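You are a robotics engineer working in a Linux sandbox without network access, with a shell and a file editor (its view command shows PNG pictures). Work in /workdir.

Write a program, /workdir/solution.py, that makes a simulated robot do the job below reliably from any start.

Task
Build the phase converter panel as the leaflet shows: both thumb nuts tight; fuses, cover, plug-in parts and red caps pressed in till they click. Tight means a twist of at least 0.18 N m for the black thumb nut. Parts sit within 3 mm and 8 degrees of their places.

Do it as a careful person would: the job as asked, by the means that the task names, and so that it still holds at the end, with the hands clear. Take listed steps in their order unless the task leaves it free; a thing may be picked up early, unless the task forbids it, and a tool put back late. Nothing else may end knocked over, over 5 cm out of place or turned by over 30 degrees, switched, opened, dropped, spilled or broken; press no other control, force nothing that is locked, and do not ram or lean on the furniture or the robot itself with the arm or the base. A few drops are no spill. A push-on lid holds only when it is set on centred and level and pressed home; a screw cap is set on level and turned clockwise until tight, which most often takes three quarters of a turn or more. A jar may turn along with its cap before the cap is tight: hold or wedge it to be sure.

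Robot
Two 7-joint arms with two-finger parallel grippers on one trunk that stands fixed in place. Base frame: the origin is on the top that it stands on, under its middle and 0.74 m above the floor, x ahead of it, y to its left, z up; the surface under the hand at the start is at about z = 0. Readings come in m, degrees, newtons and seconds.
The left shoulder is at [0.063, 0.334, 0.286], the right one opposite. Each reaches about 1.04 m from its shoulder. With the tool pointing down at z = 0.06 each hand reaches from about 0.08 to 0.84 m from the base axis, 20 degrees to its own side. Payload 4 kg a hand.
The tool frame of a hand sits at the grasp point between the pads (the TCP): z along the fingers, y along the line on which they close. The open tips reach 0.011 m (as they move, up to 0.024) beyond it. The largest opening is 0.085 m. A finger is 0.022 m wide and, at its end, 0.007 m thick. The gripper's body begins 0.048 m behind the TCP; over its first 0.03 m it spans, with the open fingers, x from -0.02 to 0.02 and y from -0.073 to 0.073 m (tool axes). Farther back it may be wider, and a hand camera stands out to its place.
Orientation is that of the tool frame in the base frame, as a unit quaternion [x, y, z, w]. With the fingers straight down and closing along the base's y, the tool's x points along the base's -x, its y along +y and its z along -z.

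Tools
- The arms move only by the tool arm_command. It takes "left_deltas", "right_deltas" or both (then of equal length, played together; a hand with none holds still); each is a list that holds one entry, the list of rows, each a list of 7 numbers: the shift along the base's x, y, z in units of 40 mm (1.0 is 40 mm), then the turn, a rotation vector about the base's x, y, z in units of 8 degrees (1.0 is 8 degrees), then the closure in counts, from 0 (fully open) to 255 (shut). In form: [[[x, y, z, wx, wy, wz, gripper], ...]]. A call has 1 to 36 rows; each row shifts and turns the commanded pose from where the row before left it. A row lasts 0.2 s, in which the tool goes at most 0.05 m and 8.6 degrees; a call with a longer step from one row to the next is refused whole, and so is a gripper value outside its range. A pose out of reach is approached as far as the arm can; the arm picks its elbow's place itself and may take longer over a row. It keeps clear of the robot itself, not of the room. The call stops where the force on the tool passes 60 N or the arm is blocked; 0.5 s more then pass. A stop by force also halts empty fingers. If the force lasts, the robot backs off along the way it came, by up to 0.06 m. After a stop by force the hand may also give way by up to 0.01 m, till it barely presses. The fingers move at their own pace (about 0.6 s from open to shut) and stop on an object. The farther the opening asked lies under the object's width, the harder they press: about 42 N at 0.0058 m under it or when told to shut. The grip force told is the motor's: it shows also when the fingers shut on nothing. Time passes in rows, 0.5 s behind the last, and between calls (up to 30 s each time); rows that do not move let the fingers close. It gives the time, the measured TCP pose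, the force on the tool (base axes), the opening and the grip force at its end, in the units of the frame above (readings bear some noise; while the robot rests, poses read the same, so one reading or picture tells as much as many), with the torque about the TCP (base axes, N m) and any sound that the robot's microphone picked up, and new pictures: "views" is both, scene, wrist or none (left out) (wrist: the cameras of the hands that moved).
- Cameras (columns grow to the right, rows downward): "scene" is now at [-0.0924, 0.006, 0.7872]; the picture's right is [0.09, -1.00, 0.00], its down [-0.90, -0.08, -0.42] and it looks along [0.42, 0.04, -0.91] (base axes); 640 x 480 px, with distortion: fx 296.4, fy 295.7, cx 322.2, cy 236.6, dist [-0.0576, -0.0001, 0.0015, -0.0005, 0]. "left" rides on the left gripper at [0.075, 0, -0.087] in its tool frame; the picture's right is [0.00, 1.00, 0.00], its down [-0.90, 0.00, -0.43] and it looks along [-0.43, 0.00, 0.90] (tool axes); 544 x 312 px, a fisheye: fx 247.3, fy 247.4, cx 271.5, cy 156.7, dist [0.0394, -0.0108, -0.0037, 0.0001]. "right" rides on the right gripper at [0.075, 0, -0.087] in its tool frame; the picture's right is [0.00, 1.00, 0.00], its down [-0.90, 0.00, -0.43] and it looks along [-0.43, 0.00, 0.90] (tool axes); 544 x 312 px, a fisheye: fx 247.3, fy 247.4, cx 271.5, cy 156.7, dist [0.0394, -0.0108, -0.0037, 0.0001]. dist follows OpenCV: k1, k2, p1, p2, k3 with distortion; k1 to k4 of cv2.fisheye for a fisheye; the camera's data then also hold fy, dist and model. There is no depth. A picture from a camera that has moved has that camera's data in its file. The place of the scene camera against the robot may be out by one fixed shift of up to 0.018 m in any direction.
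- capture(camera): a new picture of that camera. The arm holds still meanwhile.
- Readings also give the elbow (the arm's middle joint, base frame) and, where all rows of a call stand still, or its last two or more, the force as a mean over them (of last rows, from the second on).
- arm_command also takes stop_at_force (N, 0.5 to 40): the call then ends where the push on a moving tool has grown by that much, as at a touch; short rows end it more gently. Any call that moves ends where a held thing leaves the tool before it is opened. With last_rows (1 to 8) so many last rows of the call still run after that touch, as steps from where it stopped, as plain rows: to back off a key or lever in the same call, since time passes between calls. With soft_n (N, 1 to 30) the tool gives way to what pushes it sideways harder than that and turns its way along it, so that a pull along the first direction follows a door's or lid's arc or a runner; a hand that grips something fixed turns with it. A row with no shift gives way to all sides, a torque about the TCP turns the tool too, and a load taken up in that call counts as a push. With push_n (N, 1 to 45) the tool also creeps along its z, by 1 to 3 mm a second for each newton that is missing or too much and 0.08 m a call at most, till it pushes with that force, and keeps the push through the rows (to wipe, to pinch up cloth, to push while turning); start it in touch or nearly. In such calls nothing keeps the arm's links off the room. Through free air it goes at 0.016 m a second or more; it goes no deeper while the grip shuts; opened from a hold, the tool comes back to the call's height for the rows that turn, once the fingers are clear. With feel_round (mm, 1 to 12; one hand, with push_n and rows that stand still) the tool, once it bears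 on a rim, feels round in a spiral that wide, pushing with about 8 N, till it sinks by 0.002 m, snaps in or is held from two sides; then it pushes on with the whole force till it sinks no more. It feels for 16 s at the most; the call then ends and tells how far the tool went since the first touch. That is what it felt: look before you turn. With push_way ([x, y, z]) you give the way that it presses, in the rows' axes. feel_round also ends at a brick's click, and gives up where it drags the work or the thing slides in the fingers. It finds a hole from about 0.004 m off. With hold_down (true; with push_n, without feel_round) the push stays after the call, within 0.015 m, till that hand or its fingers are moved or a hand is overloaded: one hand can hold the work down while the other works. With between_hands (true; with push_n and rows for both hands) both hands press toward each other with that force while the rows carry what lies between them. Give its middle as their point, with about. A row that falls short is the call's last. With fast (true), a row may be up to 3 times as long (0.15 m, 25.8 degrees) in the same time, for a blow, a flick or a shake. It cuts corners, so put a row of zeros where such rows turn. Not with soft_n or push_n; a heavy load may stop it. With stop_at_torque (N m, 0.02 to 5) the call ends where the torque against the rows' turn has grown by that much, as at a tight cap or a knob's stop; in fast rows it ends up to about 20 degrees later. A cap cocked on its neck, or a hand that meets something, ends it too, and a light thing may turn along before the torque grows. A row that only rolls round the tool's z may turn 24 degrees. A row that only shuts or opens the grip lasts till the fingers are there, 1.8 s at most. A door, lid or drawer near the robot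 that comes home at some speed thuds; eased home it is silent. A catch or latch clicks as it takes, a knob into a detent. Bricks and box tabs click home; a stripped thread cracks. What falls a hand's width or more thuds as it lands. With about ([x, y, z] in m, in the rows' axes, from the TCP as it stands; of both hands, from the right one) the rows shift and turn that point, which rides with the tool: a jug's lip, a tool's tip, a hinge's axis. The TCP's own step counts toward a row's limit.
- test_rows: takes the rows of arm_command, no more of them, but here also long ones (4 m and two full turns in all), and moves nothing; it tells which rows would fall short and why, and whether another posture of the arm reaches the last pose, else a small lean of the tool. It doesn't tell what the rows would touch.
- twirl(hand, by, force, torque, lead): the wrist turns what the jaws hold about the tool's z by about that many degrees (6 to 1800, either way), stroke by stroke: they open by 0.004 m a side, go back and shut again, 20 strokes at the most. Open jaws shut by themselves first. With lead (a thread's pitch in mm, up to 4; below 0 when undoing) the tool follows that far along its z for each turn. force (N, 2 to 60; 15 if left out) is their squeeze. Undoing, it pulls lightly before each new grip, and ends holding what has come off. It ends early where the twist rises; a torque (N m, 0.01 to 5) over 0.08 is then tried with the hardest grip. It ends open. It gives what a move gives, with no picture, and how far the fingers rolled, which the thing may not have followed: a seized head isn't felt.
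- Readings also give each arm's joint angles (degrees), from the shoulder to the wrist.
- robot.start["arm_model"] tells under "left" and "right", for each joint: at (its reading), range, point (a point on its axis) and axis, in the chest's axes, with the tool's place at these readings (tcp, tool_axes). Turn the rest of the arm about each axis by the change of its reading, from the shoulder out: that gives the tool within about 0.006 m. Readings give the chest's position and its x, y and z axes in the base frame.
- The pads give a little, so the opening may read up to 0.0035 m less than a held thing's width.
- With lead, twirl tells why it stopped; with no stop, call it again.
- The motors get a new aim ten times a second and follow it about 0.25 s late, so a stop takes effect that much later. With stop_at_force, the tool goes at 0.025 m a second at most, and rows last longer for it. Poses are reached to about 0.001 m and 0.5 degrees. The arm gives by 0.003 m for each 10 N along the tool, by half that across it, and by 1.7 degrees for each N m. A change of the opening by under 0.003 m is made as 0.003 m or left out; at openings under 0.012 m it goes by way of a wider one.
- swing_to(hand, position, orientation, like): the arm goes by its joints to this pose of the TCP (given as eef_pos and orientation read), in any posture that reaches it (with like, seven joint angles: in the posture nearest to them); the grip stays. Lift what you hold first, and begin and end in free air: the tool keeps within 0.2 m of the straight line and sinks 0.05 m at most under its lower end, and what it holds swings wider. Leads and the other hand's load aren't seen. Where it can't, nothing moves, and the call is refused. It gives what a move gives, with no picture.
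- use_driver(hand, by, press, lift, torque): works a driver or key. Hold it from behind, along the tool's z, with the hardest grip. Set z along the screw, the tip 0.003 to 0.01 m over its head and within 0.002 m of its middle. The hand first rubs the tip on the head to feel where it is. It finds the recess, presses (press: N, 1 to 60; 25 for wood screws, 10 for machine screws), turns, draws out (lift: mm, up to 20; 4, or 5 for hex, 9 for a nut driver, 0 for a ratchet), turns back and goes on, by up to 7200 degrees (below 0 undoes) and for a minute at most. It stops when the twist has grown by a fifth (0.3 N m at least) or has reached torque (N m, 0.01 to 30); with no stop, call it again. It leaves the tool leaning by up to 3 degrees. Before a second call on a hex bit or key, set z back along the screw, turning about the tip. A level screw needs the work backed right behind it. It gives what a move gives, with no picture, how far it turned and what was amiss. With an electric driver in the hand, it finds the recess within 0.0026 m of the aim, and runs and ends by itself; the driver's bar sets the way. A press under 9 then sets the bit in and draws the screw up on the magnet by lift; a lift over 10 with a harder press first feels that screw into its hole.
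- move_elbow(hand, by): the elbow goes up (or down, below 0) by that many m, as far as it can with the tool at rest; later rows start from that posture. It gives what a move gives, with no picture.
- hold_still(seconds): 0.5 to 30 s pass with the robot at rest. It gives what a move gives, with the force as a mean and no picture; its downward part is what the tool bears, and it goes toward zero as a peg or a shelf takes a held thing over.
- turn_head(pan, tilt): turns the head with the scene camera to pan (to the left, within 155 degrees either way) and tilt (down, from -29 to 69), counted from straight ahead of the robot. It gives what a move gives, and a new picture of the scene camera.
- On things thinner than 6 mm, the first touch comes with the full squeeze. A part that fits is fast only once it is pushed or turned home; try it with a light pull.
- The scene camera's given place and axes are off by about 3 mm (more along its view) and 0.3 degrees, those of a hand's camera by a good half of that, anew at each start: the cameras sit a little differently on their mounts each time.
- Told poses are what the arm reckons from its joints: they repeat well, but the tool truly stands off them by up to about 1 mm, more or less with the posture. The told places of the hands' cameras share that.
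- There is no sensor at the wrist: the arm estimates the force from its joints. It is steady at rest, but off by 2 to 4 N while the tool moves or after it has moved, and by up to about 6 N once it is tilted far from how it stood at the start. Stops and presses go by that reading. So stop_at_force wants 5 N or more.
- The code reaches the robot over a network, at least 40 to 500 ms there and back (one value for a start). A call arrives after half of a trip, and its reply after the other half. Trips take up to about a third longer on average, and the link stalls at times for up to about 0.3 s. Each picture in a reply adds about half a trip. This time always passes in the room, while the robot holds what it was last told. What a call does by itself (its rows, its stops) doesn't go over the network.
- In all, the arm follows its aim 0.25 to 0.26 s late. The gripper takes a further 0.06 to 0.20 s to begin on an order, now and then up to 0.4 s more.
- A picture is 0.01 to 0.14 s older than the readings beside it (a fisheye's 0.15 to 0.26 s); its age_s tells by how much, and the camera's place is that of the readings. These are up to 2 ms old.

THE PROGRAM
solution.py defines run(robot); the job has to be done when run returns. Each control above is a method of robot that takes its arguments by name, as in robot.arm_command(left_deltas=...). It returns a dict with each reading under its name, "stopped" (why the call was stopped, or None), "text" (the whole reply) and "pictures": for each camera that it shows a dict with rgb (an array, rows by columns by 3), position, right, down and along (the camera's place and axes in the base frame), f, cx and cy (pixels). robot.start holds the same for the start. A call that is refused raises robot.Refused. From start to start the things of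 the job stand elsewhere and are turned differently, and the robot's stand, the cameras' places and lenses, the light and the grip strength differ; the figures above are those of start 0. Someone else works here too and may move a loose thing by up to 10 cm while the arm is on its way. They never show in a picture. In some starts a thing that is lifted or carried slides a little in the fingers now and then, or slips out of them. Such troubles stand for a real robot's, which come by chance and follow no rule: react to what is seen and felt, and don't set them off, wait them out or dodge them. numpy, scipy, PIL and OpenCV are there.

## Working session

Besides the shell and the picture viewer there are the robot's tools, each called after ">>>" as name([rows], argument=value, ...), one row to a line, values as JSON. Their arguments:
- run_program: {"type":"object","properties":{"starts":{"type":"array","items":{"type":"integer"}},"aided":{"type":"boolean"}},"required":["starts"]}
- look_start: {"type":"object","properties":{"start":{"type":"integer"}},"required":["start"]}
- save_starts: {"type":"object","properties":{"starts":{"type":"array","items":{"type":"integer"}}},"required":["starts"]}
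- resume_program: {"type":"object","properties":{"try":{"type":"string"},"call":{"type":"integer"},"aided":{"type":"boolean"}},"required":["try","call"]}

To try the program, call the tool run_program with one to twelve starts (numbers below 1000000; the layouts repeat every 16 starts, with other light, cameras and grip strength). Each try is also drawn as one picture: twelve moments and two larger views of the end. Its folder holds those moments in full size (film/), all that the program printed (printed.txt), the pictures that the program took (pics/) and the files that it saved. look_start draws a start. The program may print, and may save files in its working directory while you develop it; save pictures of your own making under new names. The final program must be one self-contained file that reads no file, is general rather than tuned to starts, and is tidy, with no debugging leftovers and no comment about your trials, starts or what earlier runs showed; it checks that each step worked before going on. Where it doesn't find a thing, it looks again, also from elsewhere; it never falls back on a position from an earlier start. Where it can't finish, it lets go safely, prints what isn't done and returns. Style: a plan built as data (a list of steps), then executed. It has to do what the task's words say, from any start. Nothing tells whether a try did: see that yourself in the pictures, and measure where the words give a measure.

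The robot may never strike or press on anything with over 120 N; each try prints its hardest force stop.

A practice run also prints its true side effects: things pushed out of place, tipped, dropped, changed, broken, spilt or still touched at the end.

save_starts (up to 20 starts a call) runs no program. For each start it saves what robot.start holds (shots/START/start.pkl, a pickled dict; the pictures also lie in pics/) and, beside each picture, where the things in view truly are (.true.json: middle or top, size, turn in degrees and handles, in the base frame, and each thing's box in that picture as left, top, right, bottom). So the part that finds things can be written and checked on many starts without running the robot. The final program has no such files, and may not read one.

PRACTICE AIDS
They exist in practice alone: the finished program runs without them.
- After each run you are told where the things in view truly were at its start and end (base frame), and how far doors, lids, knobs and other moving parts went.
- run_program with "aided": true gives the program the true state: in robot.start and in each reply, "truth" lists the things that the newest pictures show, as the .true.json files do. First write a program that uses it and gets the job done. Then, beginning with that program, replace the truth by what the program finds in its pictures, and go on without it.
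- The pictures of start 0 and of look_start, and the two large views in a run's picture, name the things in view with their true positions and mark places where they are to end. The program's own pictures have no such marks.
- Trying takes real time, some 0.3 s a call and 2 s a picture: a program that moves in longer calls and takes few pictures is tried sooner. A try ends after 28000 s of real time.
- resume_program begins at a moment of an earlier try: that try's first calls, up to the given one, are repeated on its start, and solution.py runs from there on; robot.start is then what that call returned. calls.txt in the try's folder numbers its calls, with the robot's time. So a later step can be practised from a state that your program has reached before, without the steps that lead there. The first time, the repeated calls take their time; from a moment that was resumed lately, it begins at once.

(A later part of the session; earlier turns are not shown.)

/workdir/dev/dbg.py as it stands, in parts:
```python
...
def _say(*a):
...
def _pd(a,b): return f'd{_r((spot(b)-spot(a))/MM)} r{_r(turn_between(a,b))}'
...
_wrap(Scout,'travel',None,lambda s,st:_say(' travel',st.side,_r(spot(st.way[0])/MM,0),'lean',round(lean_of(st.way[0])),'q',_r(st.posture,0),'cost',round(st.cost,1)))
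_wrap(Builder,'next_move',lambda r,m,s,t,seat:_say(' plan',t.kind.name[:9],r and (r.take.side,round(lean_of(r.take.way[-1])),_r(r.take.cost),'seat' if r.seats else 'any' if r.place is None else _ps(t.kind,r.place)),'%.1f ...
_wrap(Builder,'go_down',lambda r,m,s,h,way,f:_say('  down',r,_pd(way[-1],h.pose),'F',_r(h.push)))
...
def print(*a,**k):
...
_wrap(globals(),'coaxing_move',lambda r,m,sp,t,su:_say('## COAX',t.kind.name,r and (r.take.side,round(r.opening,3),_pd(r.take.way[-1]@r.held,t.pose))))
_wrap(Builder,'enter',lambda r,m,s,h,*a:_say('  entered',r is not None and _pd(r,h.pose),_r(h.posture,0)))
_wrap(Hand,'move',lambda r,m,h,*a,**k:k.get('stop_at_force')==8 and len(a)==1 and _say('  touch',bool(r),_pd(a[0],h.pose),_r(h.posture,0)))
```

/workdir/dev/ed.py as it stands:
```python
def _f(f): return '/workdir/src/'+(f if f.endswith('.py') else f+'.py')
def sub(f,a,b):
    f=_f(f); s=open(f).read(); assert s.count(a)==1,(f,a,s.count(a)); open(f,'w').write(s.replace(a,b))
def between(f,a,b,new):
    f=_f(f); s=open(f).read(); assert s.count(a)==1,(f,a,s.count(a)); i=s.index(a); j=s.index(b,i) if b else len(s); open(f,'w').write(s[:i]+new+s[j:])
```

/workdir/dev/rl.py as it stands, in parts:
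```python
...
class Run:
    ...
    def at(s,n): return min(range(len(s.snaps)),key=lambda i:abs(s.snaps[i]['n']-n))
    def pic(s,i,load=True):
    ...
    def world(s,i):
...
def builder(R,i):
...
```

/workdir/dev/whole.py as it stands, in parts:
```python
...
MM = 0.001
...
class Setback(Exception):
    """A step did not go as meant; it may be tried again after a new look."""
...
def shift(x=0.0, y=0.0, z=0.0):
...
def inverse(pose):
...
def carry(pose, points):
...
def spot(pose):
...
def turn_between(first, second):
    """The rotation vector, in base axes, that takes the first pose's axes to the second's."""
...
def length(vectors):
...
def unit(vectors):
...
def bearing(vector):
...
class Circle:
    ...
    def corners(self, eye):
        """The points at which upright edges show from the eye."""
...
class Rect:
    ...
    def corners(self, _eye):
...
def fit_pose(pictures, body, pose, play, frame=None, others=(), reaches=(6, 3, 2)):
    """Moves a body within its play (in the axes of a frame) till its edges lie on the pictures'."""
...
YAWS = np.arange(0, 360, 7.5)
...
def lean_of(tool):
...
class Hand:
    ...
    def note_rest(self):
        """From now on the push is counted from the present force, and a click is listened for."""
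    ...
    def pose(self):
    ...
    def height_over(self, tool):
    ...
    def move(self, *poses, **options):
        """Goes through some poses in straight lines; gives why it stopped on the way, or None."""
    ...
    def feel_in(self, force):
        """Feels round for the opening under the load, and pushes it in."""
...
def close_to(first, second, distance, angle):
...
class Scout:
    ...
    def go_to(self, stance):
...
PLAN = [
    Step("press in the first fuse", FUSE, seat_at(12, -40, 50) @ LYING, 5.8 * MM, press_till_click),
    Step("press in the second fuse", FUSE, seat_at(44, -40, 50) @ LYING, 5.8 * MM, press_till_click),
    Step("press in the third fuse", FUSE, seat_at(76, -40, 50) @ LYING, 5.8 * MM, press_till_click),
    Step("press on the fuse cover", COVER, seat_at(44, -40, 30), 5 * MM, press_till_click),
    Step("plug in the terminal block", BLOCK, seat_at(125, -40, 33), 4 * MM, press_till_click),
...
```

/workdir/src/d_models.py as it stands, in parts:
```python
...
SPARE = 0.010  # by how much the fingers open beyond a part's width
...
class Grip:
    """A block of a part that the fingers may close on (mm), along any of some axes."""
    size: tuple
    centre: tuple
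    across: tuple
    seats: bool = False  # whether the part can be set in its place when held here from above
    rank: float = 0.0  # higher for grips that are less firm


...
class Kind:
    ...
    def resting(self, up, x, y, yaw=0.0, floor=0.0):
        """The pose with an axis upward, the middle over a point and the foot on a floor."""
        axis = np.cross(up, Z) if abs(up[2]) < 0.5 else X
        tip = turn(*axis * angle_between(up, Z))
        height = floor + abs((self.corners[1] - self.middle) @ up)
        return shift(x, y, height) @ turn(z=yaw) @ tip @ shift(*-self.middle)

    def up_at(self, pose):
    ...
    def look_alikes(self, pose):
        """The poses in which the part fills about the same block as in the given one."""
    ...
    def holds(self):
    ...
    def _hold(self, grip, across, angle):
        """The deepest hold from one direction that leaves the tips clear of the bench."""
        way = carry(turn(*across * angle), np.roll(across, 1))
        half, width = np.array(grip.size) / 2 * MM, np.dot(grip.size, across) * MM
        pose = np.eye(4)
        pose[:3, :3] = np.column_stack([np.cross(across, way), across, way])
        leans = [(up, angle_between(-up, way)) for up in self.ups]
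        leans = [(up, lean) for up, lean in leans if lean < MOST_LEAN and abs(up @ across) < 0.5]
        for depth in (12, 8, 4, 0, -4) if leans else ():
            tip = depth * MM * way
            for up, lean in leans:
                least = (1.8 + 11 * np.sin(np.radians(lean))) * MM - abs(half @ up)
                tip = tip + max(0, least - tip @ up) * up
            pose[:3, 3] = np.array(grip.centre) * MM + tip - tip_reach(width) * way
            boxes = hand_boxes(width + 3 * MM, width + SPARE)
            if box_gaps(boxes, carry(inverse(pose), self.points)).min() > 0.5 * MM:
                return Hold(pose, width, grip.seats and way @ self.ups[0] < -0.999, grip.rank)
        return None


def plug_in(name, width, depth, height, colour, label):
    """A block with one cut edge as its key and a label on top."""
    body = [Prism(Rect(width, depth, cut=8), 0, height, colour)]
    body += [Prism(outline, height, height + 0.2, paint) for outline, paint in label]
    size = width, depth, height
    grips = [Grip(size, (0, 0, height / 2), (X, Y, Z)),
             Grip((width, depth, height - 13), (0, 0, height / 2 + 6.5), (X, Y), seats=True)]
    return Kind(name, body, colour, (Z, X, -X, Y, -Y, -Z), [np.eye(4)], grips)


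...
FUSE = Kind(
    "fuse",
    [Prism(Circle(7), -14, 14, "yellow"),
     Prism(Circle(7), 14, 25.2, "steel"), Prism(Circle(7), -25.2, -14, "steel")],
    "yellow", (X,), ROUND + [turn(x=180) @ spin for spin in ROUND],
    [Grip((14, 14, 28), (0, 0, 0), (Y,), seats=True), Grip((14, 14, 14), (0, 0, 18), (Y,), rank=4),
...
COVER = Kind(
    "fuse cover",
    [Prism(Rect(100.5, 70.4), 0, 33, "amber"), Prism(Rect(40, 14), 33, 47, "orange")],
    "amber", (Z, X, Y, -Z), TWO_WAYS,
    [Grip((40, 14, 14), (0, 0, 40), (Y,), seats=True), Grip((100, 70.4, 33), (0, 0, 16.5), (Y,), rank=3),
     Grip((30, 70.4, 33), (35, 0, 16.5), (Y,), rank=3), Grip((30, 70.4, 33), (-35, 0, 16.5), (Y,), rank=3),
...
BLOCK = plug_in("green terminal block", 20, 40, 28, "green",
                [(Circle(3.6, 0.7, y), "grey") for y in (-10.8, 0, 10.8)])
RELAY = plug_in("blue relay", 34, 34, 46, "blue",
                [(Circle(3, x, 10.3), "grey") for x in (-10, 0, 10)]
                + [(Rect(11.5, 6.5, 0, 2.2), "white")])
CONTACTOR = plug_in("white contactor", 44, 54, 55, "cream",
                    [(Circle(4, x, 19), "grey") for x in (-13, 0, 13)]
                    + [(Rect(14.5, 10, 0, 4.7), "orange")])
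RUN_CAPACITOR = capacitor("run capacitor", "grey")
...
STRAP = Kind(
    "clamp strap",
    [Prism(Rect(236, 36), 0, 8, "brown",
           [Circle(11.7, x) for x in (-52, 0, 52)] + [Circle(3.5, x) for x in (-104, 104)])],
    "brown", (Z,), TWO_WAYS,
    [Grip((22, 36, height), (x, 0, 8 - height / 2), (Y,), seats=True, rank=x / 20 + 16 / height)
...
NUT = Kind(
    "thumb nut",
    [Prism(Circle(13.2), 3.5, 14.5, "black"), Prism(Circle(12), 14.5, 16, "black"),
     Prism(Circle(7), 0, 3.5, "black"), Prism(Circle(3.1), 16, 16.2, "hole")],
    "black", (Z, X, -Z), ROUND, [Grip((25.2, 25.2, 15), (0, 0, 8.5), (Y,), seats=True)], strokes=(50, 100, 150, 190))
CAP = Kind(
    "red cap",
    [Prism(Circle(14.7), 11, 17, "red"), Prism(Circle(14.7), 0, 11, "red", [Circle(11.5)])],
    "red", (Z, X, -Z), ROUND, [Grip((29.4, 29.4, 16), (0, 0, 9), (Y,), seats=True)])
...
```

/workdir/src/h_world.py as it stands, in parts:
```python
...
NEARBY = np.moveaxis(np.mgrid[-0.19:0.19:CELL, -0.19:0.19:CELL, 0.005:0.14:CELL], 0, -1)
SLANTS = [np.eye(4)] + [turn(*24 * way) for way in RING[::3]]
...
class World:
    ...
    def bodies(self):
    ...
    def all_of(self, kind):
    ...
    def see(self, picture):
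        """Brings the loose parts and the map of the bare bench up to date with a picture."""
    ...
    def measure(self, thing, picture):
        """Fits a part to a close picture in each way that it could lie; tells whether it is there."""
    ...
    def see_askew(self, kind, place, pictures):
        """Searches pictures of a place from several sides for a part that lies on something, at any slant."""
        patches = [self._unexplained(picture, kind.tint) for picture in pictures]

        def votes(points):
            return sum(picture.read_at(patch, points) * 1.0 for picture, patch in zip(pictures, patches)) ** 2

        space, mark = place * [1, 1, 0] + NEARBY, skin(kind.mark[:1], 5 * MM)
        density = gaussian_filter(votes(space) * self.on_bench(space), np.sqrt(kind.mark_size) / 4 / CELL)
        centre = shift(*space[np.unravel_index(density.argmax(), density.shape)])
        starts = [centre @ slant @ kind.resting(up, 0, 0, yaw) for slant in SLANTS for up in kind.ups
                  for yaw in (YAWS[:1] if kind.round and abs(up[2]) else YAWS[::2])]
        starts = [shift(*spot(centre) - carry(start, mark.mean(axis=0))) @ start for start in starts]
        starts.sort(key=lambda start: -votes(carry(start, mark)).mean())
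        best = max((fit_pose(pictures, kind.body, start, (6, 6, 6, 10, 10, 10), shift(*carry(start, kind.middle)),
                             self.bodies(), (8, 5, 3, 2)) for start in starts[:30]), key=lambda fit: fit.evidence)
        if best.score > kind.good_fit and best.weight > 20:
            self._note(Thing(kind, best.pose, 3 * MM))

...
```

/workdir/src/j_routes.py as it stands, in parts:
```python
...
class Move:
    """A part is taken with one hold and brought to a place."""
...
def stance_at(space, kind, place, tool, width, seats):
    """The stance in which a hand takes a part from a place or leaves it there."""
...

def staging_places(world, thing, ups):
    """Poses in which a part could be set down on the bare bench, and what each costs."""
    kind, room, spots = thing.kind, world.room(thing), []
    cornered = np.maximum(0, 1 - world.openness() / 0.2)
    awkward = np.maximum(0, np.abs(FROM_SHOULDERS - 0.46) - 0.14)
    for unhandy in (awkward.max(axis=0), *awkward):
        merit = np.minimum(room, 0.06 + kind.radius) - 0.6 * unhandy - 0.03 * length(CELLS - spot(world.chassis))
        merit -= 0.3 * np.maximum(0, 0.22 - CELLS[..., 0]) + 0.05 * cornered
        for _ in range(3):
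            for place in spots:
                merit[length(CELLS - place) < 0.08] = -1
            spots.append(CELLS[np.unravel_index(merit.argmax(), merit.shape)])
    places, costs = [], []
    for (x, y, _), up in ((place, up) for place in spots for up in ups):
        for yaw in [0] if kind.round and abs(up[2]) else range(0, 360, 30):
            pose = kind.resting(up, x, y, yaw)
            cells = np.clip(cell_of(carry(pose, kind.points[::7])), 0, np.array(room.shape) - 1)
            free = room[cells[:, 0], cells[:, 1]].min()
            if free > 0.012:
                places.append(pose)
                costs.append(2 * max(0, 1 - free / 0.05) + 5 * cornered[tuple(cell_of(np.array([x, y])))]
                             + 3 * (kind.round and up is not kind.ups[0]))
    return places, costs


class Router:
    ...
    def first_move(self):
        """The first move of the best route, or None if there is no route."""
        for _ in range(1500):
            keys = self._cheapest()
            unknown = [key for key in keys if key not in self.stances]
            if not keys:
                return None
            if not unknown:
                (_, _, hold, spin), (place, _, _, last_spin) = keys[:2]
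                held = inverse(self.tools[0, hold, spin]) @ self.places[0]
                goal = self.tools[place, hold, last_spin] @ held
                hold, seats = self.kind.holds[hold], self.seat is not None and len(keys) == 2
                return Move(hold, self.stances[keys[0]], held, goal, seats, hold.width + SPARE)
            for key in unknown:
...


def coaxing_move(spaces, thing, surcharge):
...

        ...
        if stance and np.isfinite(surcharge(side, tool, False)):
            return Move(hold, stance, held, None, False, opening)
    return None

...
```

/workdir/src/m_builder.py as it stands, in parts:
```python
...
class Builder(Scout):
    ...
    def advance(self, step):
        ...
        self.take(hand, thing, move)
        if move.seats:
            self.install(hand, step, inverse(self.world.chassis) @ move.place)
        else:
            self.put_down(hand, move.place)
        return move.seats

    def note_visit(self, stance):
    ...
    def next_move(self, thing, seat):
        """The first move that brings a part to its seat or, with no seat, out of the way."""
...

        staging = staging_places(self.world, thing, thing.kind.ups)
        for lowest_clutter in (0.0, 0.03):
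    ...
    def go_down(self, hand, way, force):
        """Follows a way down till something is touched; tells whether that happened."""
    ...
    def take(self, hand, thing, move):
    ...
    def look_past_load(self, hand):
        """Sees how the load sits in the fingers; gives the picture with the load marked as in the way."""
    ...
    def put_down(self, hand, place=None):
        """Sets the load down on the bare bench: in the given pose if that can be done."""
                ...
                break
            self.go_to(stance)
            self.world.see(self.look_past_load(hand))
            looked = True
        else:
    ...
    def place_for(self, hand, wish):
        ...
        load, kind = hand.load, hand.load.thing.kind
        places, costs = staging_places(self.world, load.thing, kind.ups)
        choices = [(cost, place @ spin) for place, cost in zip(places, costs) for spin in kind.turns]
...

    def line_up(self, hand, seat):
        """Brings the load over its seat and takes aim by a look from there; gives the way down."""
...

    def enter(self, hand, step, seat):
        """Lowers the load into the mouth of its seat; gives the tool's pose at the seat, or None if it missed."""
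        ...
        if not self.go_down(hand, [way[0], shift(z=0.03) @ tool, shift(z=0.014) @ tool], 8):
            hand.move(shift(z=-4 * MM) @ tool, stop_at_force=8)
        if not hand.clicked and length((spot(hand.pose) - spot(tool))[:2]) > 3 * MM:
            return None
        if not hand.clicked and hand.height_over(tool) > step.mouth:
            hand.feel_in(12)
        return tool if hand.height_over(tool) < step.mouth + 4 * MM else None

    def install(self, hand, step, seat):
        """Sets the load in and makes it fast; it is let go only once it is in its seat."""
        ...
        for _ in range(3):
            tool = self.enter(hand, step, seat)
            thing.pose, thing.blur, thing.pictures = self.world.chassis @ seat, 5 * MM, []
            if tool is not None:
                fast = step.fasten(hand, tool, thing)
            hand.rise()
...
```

View /workdir/pics/a.png

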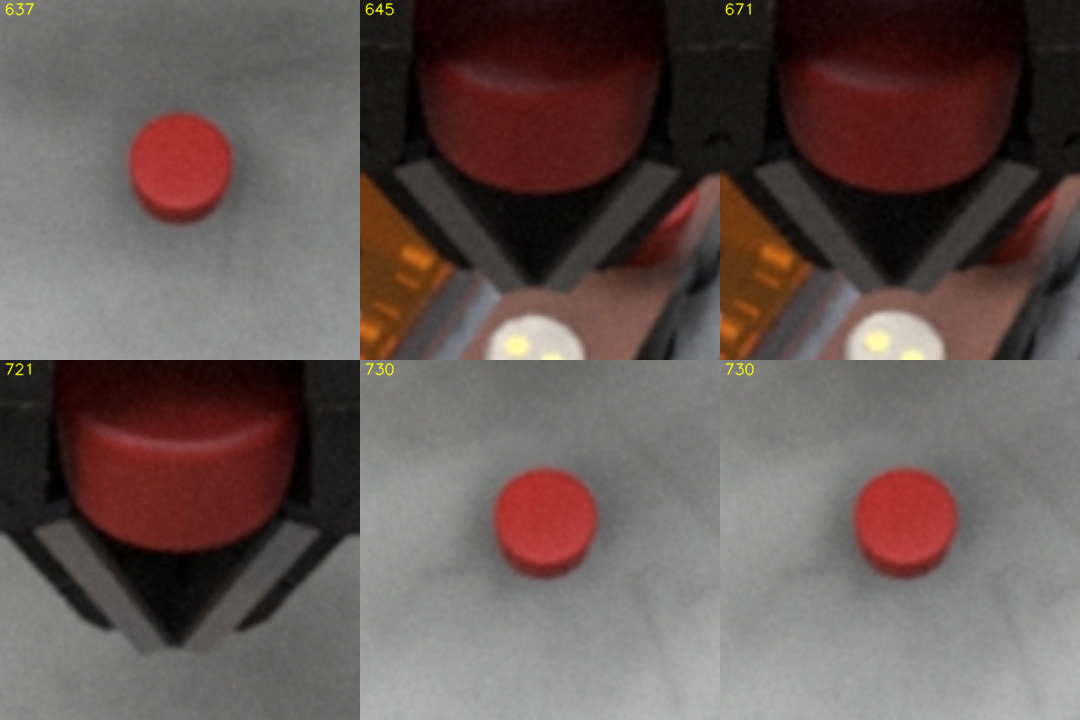

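```bash
cd /workdir/dev; python - <<'E'
from ed import *
f='d_models.py'
sub(f,"        height = floor + abs((self.corners[1] - self.middle) @ up)\n","        height = floor + ((self.middle - self.points) @ up).max()\n")
sub(f,"* MM - abs(half @ up)","* MM - half @ np.abs(up)")
sub(f,'''    return Kind(name, body, colour, (Z, X, -X, Y, -Y, -Z), [np.eye(4)], grips)''',
'''    on_its_key = (unit(X + Y),) * (abs(width - depth) < 16)
    return Kind(name, body, colour, (Z, X, -X, Y, -Y, -Z, *on_its_key), [np.eye(4)], grips)''')
sub(f,'''    """A block with one cut edge as its key and a label on top."""''','''    """A block with a label on top and one cut edge as its key, on which a squarish one may come to rest."""''')
f='j_routes.py'
sub(f,"def staging_places(world, thing, ups):","def staging_places(world, thing):")
sub(f,"    for (x, y, _), up in ((place, up) for place in spots for up in ups):","    for (x, y, _), up in product(spots, (up for up in kind.ups if np.count_nonzero(up) == 1)):")
sub(f,'''    seats: bool
    opening: float''','''    seating: Stance  # None unless that place is the part's seat
    opening: float''')
sub(f,'''                hold, seats = self.kind.holds[hold], self.seat is not None and len(keys) == 2
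                return Move(hold, self.stances[keys[0]], held, goal, seats, hold.width + SPARE)''',
'''                seating = self.stances[keys[1]] if self.seat is not None and len(keys) == 2 else None
                hold = self.kind.holds[hold]
                return Move(hold, self.stances[keys[0]], held, goal, seating, hold.width + SPARE)''')
sub(f,"return Move(hold, stance, held, None, False, opening)","return Move(hold, stance, held, None, None, opening)")
f='m_builder.py'
sub(f,'''        if move.seats:
            self.install(hand, step, inverse(self.world.chassis) @ move.place)
        else:
            self.put_down(hand, move.place)
        return move.seats
''','''        if move.seating:
            self.install(hand, step, inverse(self.world.chassis) @ move.place, move.seating)
        else:
            self.put_down(hand, move.place)
        return move.seating is not None
''')
sub(f,"staging_places(self.world, thing, thing.kind.ups)","staging_places(self.world, thing)")
sub(f,"staging_places(self.world, load.thing, kind.ups)","staging_places(self.world, load.thing)")
between(f,"    def line_up(self, hand, seat):","            self.go_to(stance)\n            picture = self.look_past_load(hand)\n            fit",'''    def line_up(self, hand, seat, stance):
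        """Brings the load over its seat and takes aim by a look from there.

        Gives the pose from which the hand goes down, and the one at which the load is home.
        """
        load, looked = hand.load, False
        for _ in range(5):
            place = self.world.chassis @ seat
            tool = place @ inverse(load.held)
            if not close_to(tool, stance.way[-1], 3 * MM, 3):
                stance = stance_at(self.space(hand.side), load.thing.kind, place, tool, load.width, True)
            if lean_of(tool) > 10 or stance is None:
                raise Setback(f"the {load.thing.kind.name} cannot be set in as it is held")
            if looked and close_to(hand.pose, stance.way[0], 0.015, 12):
                return stance.way[0], tool
''')
between(f,"    def enter(self, hand, step, seat):","            hand.move(shift(z=-4 * MM) @ tool, stop_at_force=8)\n        if not hand.clicked and length",'''    def enter(self, hand, step, gate, tool):
        """Lowers the load into the mouth of its seat; tells whether it got there."""
        hand.note_rest()
        if not self.go_down(hand, [gate, shift(z=0.03) @ tool, shift(z=0.014) @ tool], 8):
''')
sub(f,'''> 3 * MM:
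            return None
        if not hand.clicked and hand.height_over(tool) > step.mouth:
            hand.feel_in(12)
        return tool if hand.height_over(tool) < step.mouth + 4 * MM else None

    def install(self, hand, step, seat):''','''> 3 * MM:
            return False
        if not hand.clicked and hand.height_over(tool) > step.mouth:
            hand.feel_in(12)
        return hand.height_over(tool) < step.mouth + 4 * MM

    def install(self, hand, step, seat, stance):''')
sub(f,'''            tool = self.enter(hand, step, seat)
            thing.pose, thing.blur, thing.pictures = self.world.chassis @ seat, 5 * MM, []
            if tool is not None:
''','''            gate, tool = self.line_up(hand, seat, stance)
            thing.pose, thing.blur, thing.pictures = self.world.chassis @ seat, 5 * MM, []
            if self.enter(hand, step, gate, tool):
''')
f='h_world.py'
sub(f,'''        best = max((fit_pose(pictures, kind.body, start, (6, 6, 6, 10, 10, 10), shift(*carry(start, kind.middle)),
                             self.bodies(), (8, 5, 3, 2)) for start in starts[:30]), key=lambda fit: fit.evidence)
''','''        best = best_from(starts[:30])
        best = best_from(kind.look_alikes(best.pose))
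''')
sub(f,'''        space, mark = place * [1, 1, 0] + NEARBY,''','''        def best_from(poses):
            return max((fit_pose(pictures, kind.body, pose, (6, 6, 6, 10, 10, 10), shift(*carry(pose, kind.middle)),
                                 self.bodies(), (8, 5, 3, 2)) for pose in poses), key=lambda fit: fit.evidence)

        space, mark = place * [1, 1, 0] + NEARBY,''')
s=open('dbg.py').read()
s=s.replace("'seat' if r.seats else","'seat' if r.seating else").replace("lambda r,m,s,h,*a:_say('  entered',r is not None and _pd(r,h.pose)","lambda r,m,s,h,st,g,t:_say('  entered',r,_pd(t,h.pose)")
open('dbg.py','w').write(s)
E
python - <<'E'
from rl import *
import time
R=Run(29,205)
for k in (BLOCK,RELAY,CONTACTOR): print(k.name,len(k.ups),len(k.holds),[round(carry(k.resting(u,0,0),k.middle)[2]/MM,1) for u in k.ups])
for k in (FUSE,COVER,RUN_CAPACITOR,STRAP,NUT,CAP): print(k.name,[round(carry(k.resting(u,0,0),k.middle)[2]/MM,2) for u in k.ups],[round(abs((k.corners[1]-k.middle)@u)/MM,2) for u in k.ups])
def ps(t): return (np.round(t.middle/MM).tolist(),np.round(t.kind.up_at(t.pose),1).tolist(),round(bearing(t.pose[:3,2])),t.sure,len(t.doubts))
i=R.at(208); w=R.world(i); w.see(R.pic(i)); t=w.all_of(RELAY)[0]; print(ps(t))
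for n in (210,212,214,216,218,220):
    i=R.at(n); t0=time.time(); print(n,w.measure(t,R.pic(i)),ps(t),round(time.time()-t0,1))
b=builder(R,i); b.world=w
m=b.next_move(t,w.chassis@PLAN[5].seat); print(m and (m.take.side,lean_of(m.take.way[-1]),m.hold.width,RELAY.up_at(m.place)))
# the general fallback, without the new pose
RELAY.ups=RELAY.ups[:6]
for n in (392,590,764,959):
    i=R.at(n); w=R.world(i); w.loose=[x for x in w.loose if x.kind is not RELAY]; t0=time.time()
    w.see_askew(RELAY,np.array([.45,-.185,.017]),[R.pic(j) for j in (i-2,i-1,i)]); print(n,[(ps(t),np.round(t.pose[2,:3],2)) for t in w.all_of(RELAY)],round(time.time()-t0,1))
E
```

```text
green terminal block 6 280 [np.float64(14.1), np.float64(10.0), np.float64(10.0), np.float64(20.0), np.float64(20.0), np.float64(14.1)]
blue relay 7 280 [np.float64(23.1), np.float64(17.0), np.float64(17.0), np.float64(17.0), np.float64(17.0), np.float64(23.1), np.float64(18.4)]
white contactor 7 280 [np.float64(27.6), np.float64(22.0), np.float64(22.0), np.float64(27.0), np.float64(27.0), np.float64(27.6), np.float64(29.0)]
fuse [np.float64(7.0)] [np.float64(7.0)]
fuse cover [np.float64(23.5), np.float64(50.25), np.float64(35.2), np.float64(23.5)] [np.float64(23.5), np.float64(50.25), np.float64(35.2), np.float64(23.5)]
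run capacitor [np.float64(43.25), np.float64(19.95)] [np.float64(43.25), np.float64(19.95)]
clamp strap [np.float64(4.0)] [np.float64(4.0)]
thumb nut [np.float64(8.1), np.float64(13.2), np.float64(8.1)] [np.float64(8.1), np.float64(13.2), np.float64(8.1)]
red cap [np.float64(8.5), np.float64(14.63), np.float64(8.5)] [np.float64(8.5), np.float64(14.63), np.float64(8.5)]
([533.0, -154.0, 18.0], [0.7, 0.7, 0.0], -36, True, 1)
210 True ([533.0, -154.0, 18.0], [0.7, 0.7, 0.0], 143, True, 2) 0.2
212 True ([533.0, -155.0, 18.0], [0.7, 0.7, 0.0], -36, True, 0) 1.4
214 True ([532.0, -154.0, 18.0], [0.7, 0.7, 0.0], -36, True, 0) 0.2
216 True ([533.0, -154.0, 18.0], [0.7, 0.7, 0.0], -37, True, 0) 0.2
218 True ([532.0, -154.0, 18.0], [0.7, 0.7, 0.0], -36, True, 0) 0.2
220 True ([533.0, -155.0, 18.0], [0.7, 0.7, 0.0], -37, True, 0) 0.2
('left', np.float64(3.000000425372454), np.float64(0.046), array([0., 1., 0.]))
392 [] 2.5
590 [] 2.3
764 [] 2.3
959 [] 2.4
```

```bash
cd /workdir/dev; python - <<'E'
from rl import *
import whole
R=Run(29,205)
i=R.at(392); w=R.world(i); P=[R.pic(j) for j in (i-2,i-1,i)]; print([p.n for p in P],[l for l in R.snaps[i]['loose'] if 'relay' in l[0]])
fits=[fit_pose(P,RELAY.body,RELAY.resting(RELAY.ups[6],.45,-.185,y),(6,6,6,10,10,10),shift(.45,-.185,.018),w.bodies(),(8,5,3,2)) for y in range(0,360,15)]
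b=max(fits,key=lambda f:f.evidence); print(b.score,b.weight,carry(b.pose,RELAY.middle),b.pose[2,:3],[round(f.score,2) for f in fits])
RELAY.ups=RELAY.ups[:6]
F=[]; f0=whole.fit_pose
def g(*a,**k):
    r=f0(*a,**k); F.append((a[2],r)); return r
whole.fit_pose=g
w.see_askew(RELAY,np.array([.45,-.185,.017]),P)
for s,f in F: print(np.round(carry(s,RELAY.middle)/MM),np.round(s[2,:3],1),'->',np.round(carry(f.pose,RELAY.middle)/MM),np.round(f.pose[2,:3],2),round(f.score,2),round(f.weight), round(min(length(turn_between(f.pose,q)) for q in RELAY.look_alikes(b.pose))))
E
```

```text
[387, 390, 392] []
0.8573146181242896 242.04553193546582 [ 0.44924603 -0.18564293  0.01896636] [ 0.71197711  0.70201723 -0.01613693] [0.55, 0.44, 0.26, 0.75, 0.83, 0.83, 0.83, 0.57, 0.22, 0.21, 0.39, 0.4, 0.41, 0.25, 0.22, 0.86, 0.87, 0.86, 0.87, 0.79, 0.27, 0.49, 0.55, 0.57]
[ 451. -185.   15.] [0. 0. 1.] -> [ 451. -191.   12.] [0.05 0.12 0.99] 0.2 378 91
[ 451. -185.   15.] [ 0.  0. -1.] -> [ 452. -191.   12.] [ 0.12  0.05 -0.99] 0.3 258 91
[ 450. -186.   15.] [0. 0. 1.] -> [ 451. -191.   12.] [-0.13  0.06  0.99] 0.2 374 92
[ 450. -186.   15.] [ 0.  0. -1.] -> [ 451. -191.   12.] [ 0.05 -0.13 -0.99] 0.31 257 92
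[ 450. -184.   15.] [0. 0. 1.] -> [ 451. -190.   12.] [ 0.12 -0.05  0.99] 0.2 372 92
[ 450. -184.   15.] [ 0.  0. -1.] -> [ 451. -190.   11.] [-0.05  0.12 -0.99] 0.33 255 92
[ 449. -185.   15.] [0. 0. 1.] -> [ 451. -190.   12.] [-0.04 -0.12  0.99] 0.21 354 92
[ 449. -185.   15.] [ 0.  0. -1.] -> [ 451. -191.   11.] [-0.12 -0.05 -0.99] 0.31 261 92
[ 450. -186.   15.] [ 0.4 -0.2  0.9] -> [ 450. -185.   16.] [ 0.57 -0.34  0.75] 0.25 332 71
[ 450. -186.   15.] [-0.2  0.4 -0.9] -> [ 451. -184.   14.] [-0.29  0.59 -0.76] 0.42 207 73
[ 451. -185.   15.] [-0.2 -0.4  0.9] -> [ 451. -184.   16.] [-0.35 -0.55  0.76] 0.25 316 73
[ 451. -185.   15.] [-0.4 -0.2 -0.9] -> [ 451. -185.   16.] [-0.55 -0.37 -0.75] 0.42 202 70
[ 451. -185.   15.] [ 0.1 -0.4  0.9] -> [ 448. -184.   26.] [ 0.25 -0.46  0.85] 0.21 357 76
[ 451. -185.   15.] [-0.4  0.1 -0.9] -> [ 449. -184.   26.] [-0.46  0.26 -0.85] 0.36 228 75
[ 450. -186.   15.] [0.4 0.1 0.9] -> [ 448. -184.   25.] [0.47 0.23 0.85] 0.21 338 78
[ 450. -186.   15.] [ 0.1  0.4 -0.9] -> [ 448. -184.   26.] [ 0.25  0.47 -0.85] 0.38 225 76
[ 449. -185.   15.] [0.2 0.4 0.9] -> [ 451. -184.   15.] [0.35 0.55 0.76] 0.24 327 72
[ 449. -185.   15.] [ 0.4  0.2 -0.9] -> [ 451. -185.   16.] [ 0.54  0.37 -0.76] 0.41 204 71
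[ 450. -184.   15.] [-0.4 -0.2  0.9] -> [ 452. -182.   24.] [-0.47 -0.31  0.82] 0.15 358 86
[ 450. -184.   15.] [-0.2 -0.4 -0.9] -> [ 452. -183.   25.] [-0.3  -0.45 -0.84] 0.23 249 87
[ 450. -184.   15.] [-0.4  0.2  0.9] -> [ 451. -184.   15.] [-0.54  0.38  0.75] 0.25 340 70
[ 450. -184.   15.] [ 0.2 -0.4 -0.9] -> [ 451. -185.   15.] [ 0.38 -0.54 -0.75] 0.4 219 70
[ 449. -185.   15.] [-0.   0.4  0.9] -> [ 452. -186.   12.] [0.37 0.44 0.82] 0.2 366 94
[ 449. -185.   15.] [ 0.4  0.  -0.9] -> [ 454. -186.   14.] [ 0.59  0.3  -0.74] 0.32 220 92
[ 450. -184.   15.] [-0.4 -0.1  0.9] -> [ 447. -182.   31.] [-0.42 -0.16  0.89] 0.27 346 81
[ 450. -184.   15.] [-0.1 -0.4 -0.9] -> [ 447. -183.   31.] [-0.2  -0.41 -0.89] 0.35 245 80
[ 451. -185.   15.] [-0.  -0.4  0.9] -> [ 451. -186.   23.] [-0.27 -0.39  0.88] 0.17 355 92
[ 451. -185.   15.] [-0.4  0.  -0.9] -> [ 452. -185.   20.] [-0.33 -0.29 -0.9 ] 0.33 245 93
[ 451. -185.   15.] [0. 0. 1.] -> [ 450. -187.   19.] [-0.14 -0.01  0.99] 0.17 354 86
[ 451. -185.   15.] [ 0.  0. -1.] -> [ 454. -190.   13.] [ 0.02 -0.09 -1.  ] 0.25 260 91
[ 451. -185.   16.] [-0.6  0.4  0.7] -> [ 450. -185.   17.] [-0.56  0.39  0.73] 0.23 355 68
[ 451. -185.   16.] [ 0.6 -0.4  0.7] -> [ 450. -185.   17.] [ 0.58 -0.36  0.73] 0.25 326 69
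[ 451. -185.   13.] [ 0.6  0.4 -0.7] -> [ 451. -185.   16.] [ 0.55  0.37 -0.75] 0.4 204 70
[ 451. -185.   16.] [-0.6 -0.4 -0.7] -> [ 451. -185.   16.] [-0.56 -0.37 -0.74] 0.41 202 70
[ 451. -185.   16.] [-0.4  0.6 -0.7] -> [ 451. -184.   15.] [-0.31  0.58 -0.75] 0.42 207 72
[ 451. -185.   16.] [ 0.4 -0.6 -0.7] -> [ 450. -185.   17.] [ 0.39 -0.55 -0.74] 0.37 244 68
[ 451. -185.   16.] [-0.4 -0.6  0.7] -> [ 451. -185.   16.] [-0.37 -0.56  0.74] 0.26 313 70
[ 451. -185.   13.] [0.4 0.6 0.7] -> [ 451. -184.   14.] [0.36 0.55 0.76] 0.24 325 71
```

```bash
cd /workdir/dev; python - <<'E'
from ed import *
between('h_world.py','''        starts = [centre @ slant @ kind.resting(up, 0, 0, yaw) for slant in SLANTS''','''        best = best_from(kind.look_alikes''','''        starts = []
        for up in kind.ups:
            poses = [centre @ slant @ kind.resting(up, 0, 0, yaw) for slant in SLANTS
                     for yaw in (YAWS[:1] if kind.round and abs(up[2]) else YAWS[::2])]
            poses = [shift(*spot(centre) - carry(pose, mark.mean(axis=0))) @ pose for pose in poses]
            starts += sorted(poses, key=lambda pose: -votes(carry(pose, mark)).mean())[:20]
        best = best_from(starts)
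''')
E
python - <<'E'
from rl import *
import time
R=Run(29,205)
def ps(t): return (np.round(t.middle/MM).tolist(),np.round(t.kind.up_at(t.pose),1).tolist(),round(bearing(t.pose[:3,2])),t.sure,len(t.doubts))
RELAY.ups=RELAY.ups[:6]
for n in (392,590,764,959):
    i=R.at(n); w=R.world(i); w.loose=[x for x in w.loose if x.kind is not RELAY]; t0=time.time()
    w.see_askew(RELAY,np.array([.45,-.185,.017]),[R.pic(j) for j in (i-2,i-1,i)]); print(n,[(ps(t),np.round(t.pose[2,:3],2)) for t in w.all_of(RELAY)],round(time.time()-t0,1))
E
cat drop.py | head -50
```

```text
392 [(([449.0, -186.0, 19.0], [1.0, 0.0, 0.0], 120, True, 1), array([ 0.72,  0.7 , -0.01]))] 5.9
590 [(([450.0, -186.0, 19.0], [-0.0, -1.0, -0.0], -60, True, 1), array([-0.7 , -0.71,  0.02]))] 5.7
764 [(([449.0, -186.0, 19.0], [1.0, 0.0, 0.0], 120, True, 1), array([ 0.72,  0.7 , -0.02]))] 6.0
959 [(([449.0, -186.0, 19.0], [-0.0, -1.0, -0.0], -60, True, 1), array([-0.7 , -0.71,  0.02]))] 5.9


# ---- drop test ----
import random as _random
_rng=_random.Random(); _dropped=set(); _cur=[None]
_lu=Builder.line_up
def _line_up(s,hand,seat):
    way=_lu(s,hand,seat); step=_cur[0]
    if step.words not in _dropped and _rng.random()<0.55:
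        _dropped.add(step.words)
        for _ in range(20):
            xy=carry(s.world.chassis,[_rng.uniform(-.14,.14),_rng.uniform(-.08,.08),0]); T=shift(*(xy-spot(hand.pose))*[1,1,0]+[0,0,0.005])@hand.pose@turn(z=_rng.uniform(-25,25))
            sp=s.space(hand.side)
            if all(sp.stance([T],hand.boxes()) for T in (T,)) and hand.reaches([T]) and sp.path(hand.posture,sp.stance([T],hand.boxes()).posture,hand.boxes()):
                s.go_to(sp.stance([T],hand.boxes())); break
        load=hand.let_go(); _say('## DROP',load.thing.kind.name,_r(carry(inverse(s.world.chassis),spot(hand.pose))/MM,0))
        raise Slip(load.thing,spot(hand.pose))
    _dropped.add(step.words)
    return way
Builder.line_up=_line_up
_co=Builder.carry_out
def _carry(s,step):
    _cur[0]=step
    if step.kind is NUT: step.fasten=leave_standing
    try: _co(s,step)
    except Unfinished as e: print('GAVE UP',step.words,e); s.withdraw()
Builder.carry_out=_carry
MOST_SETBACKS=6
```

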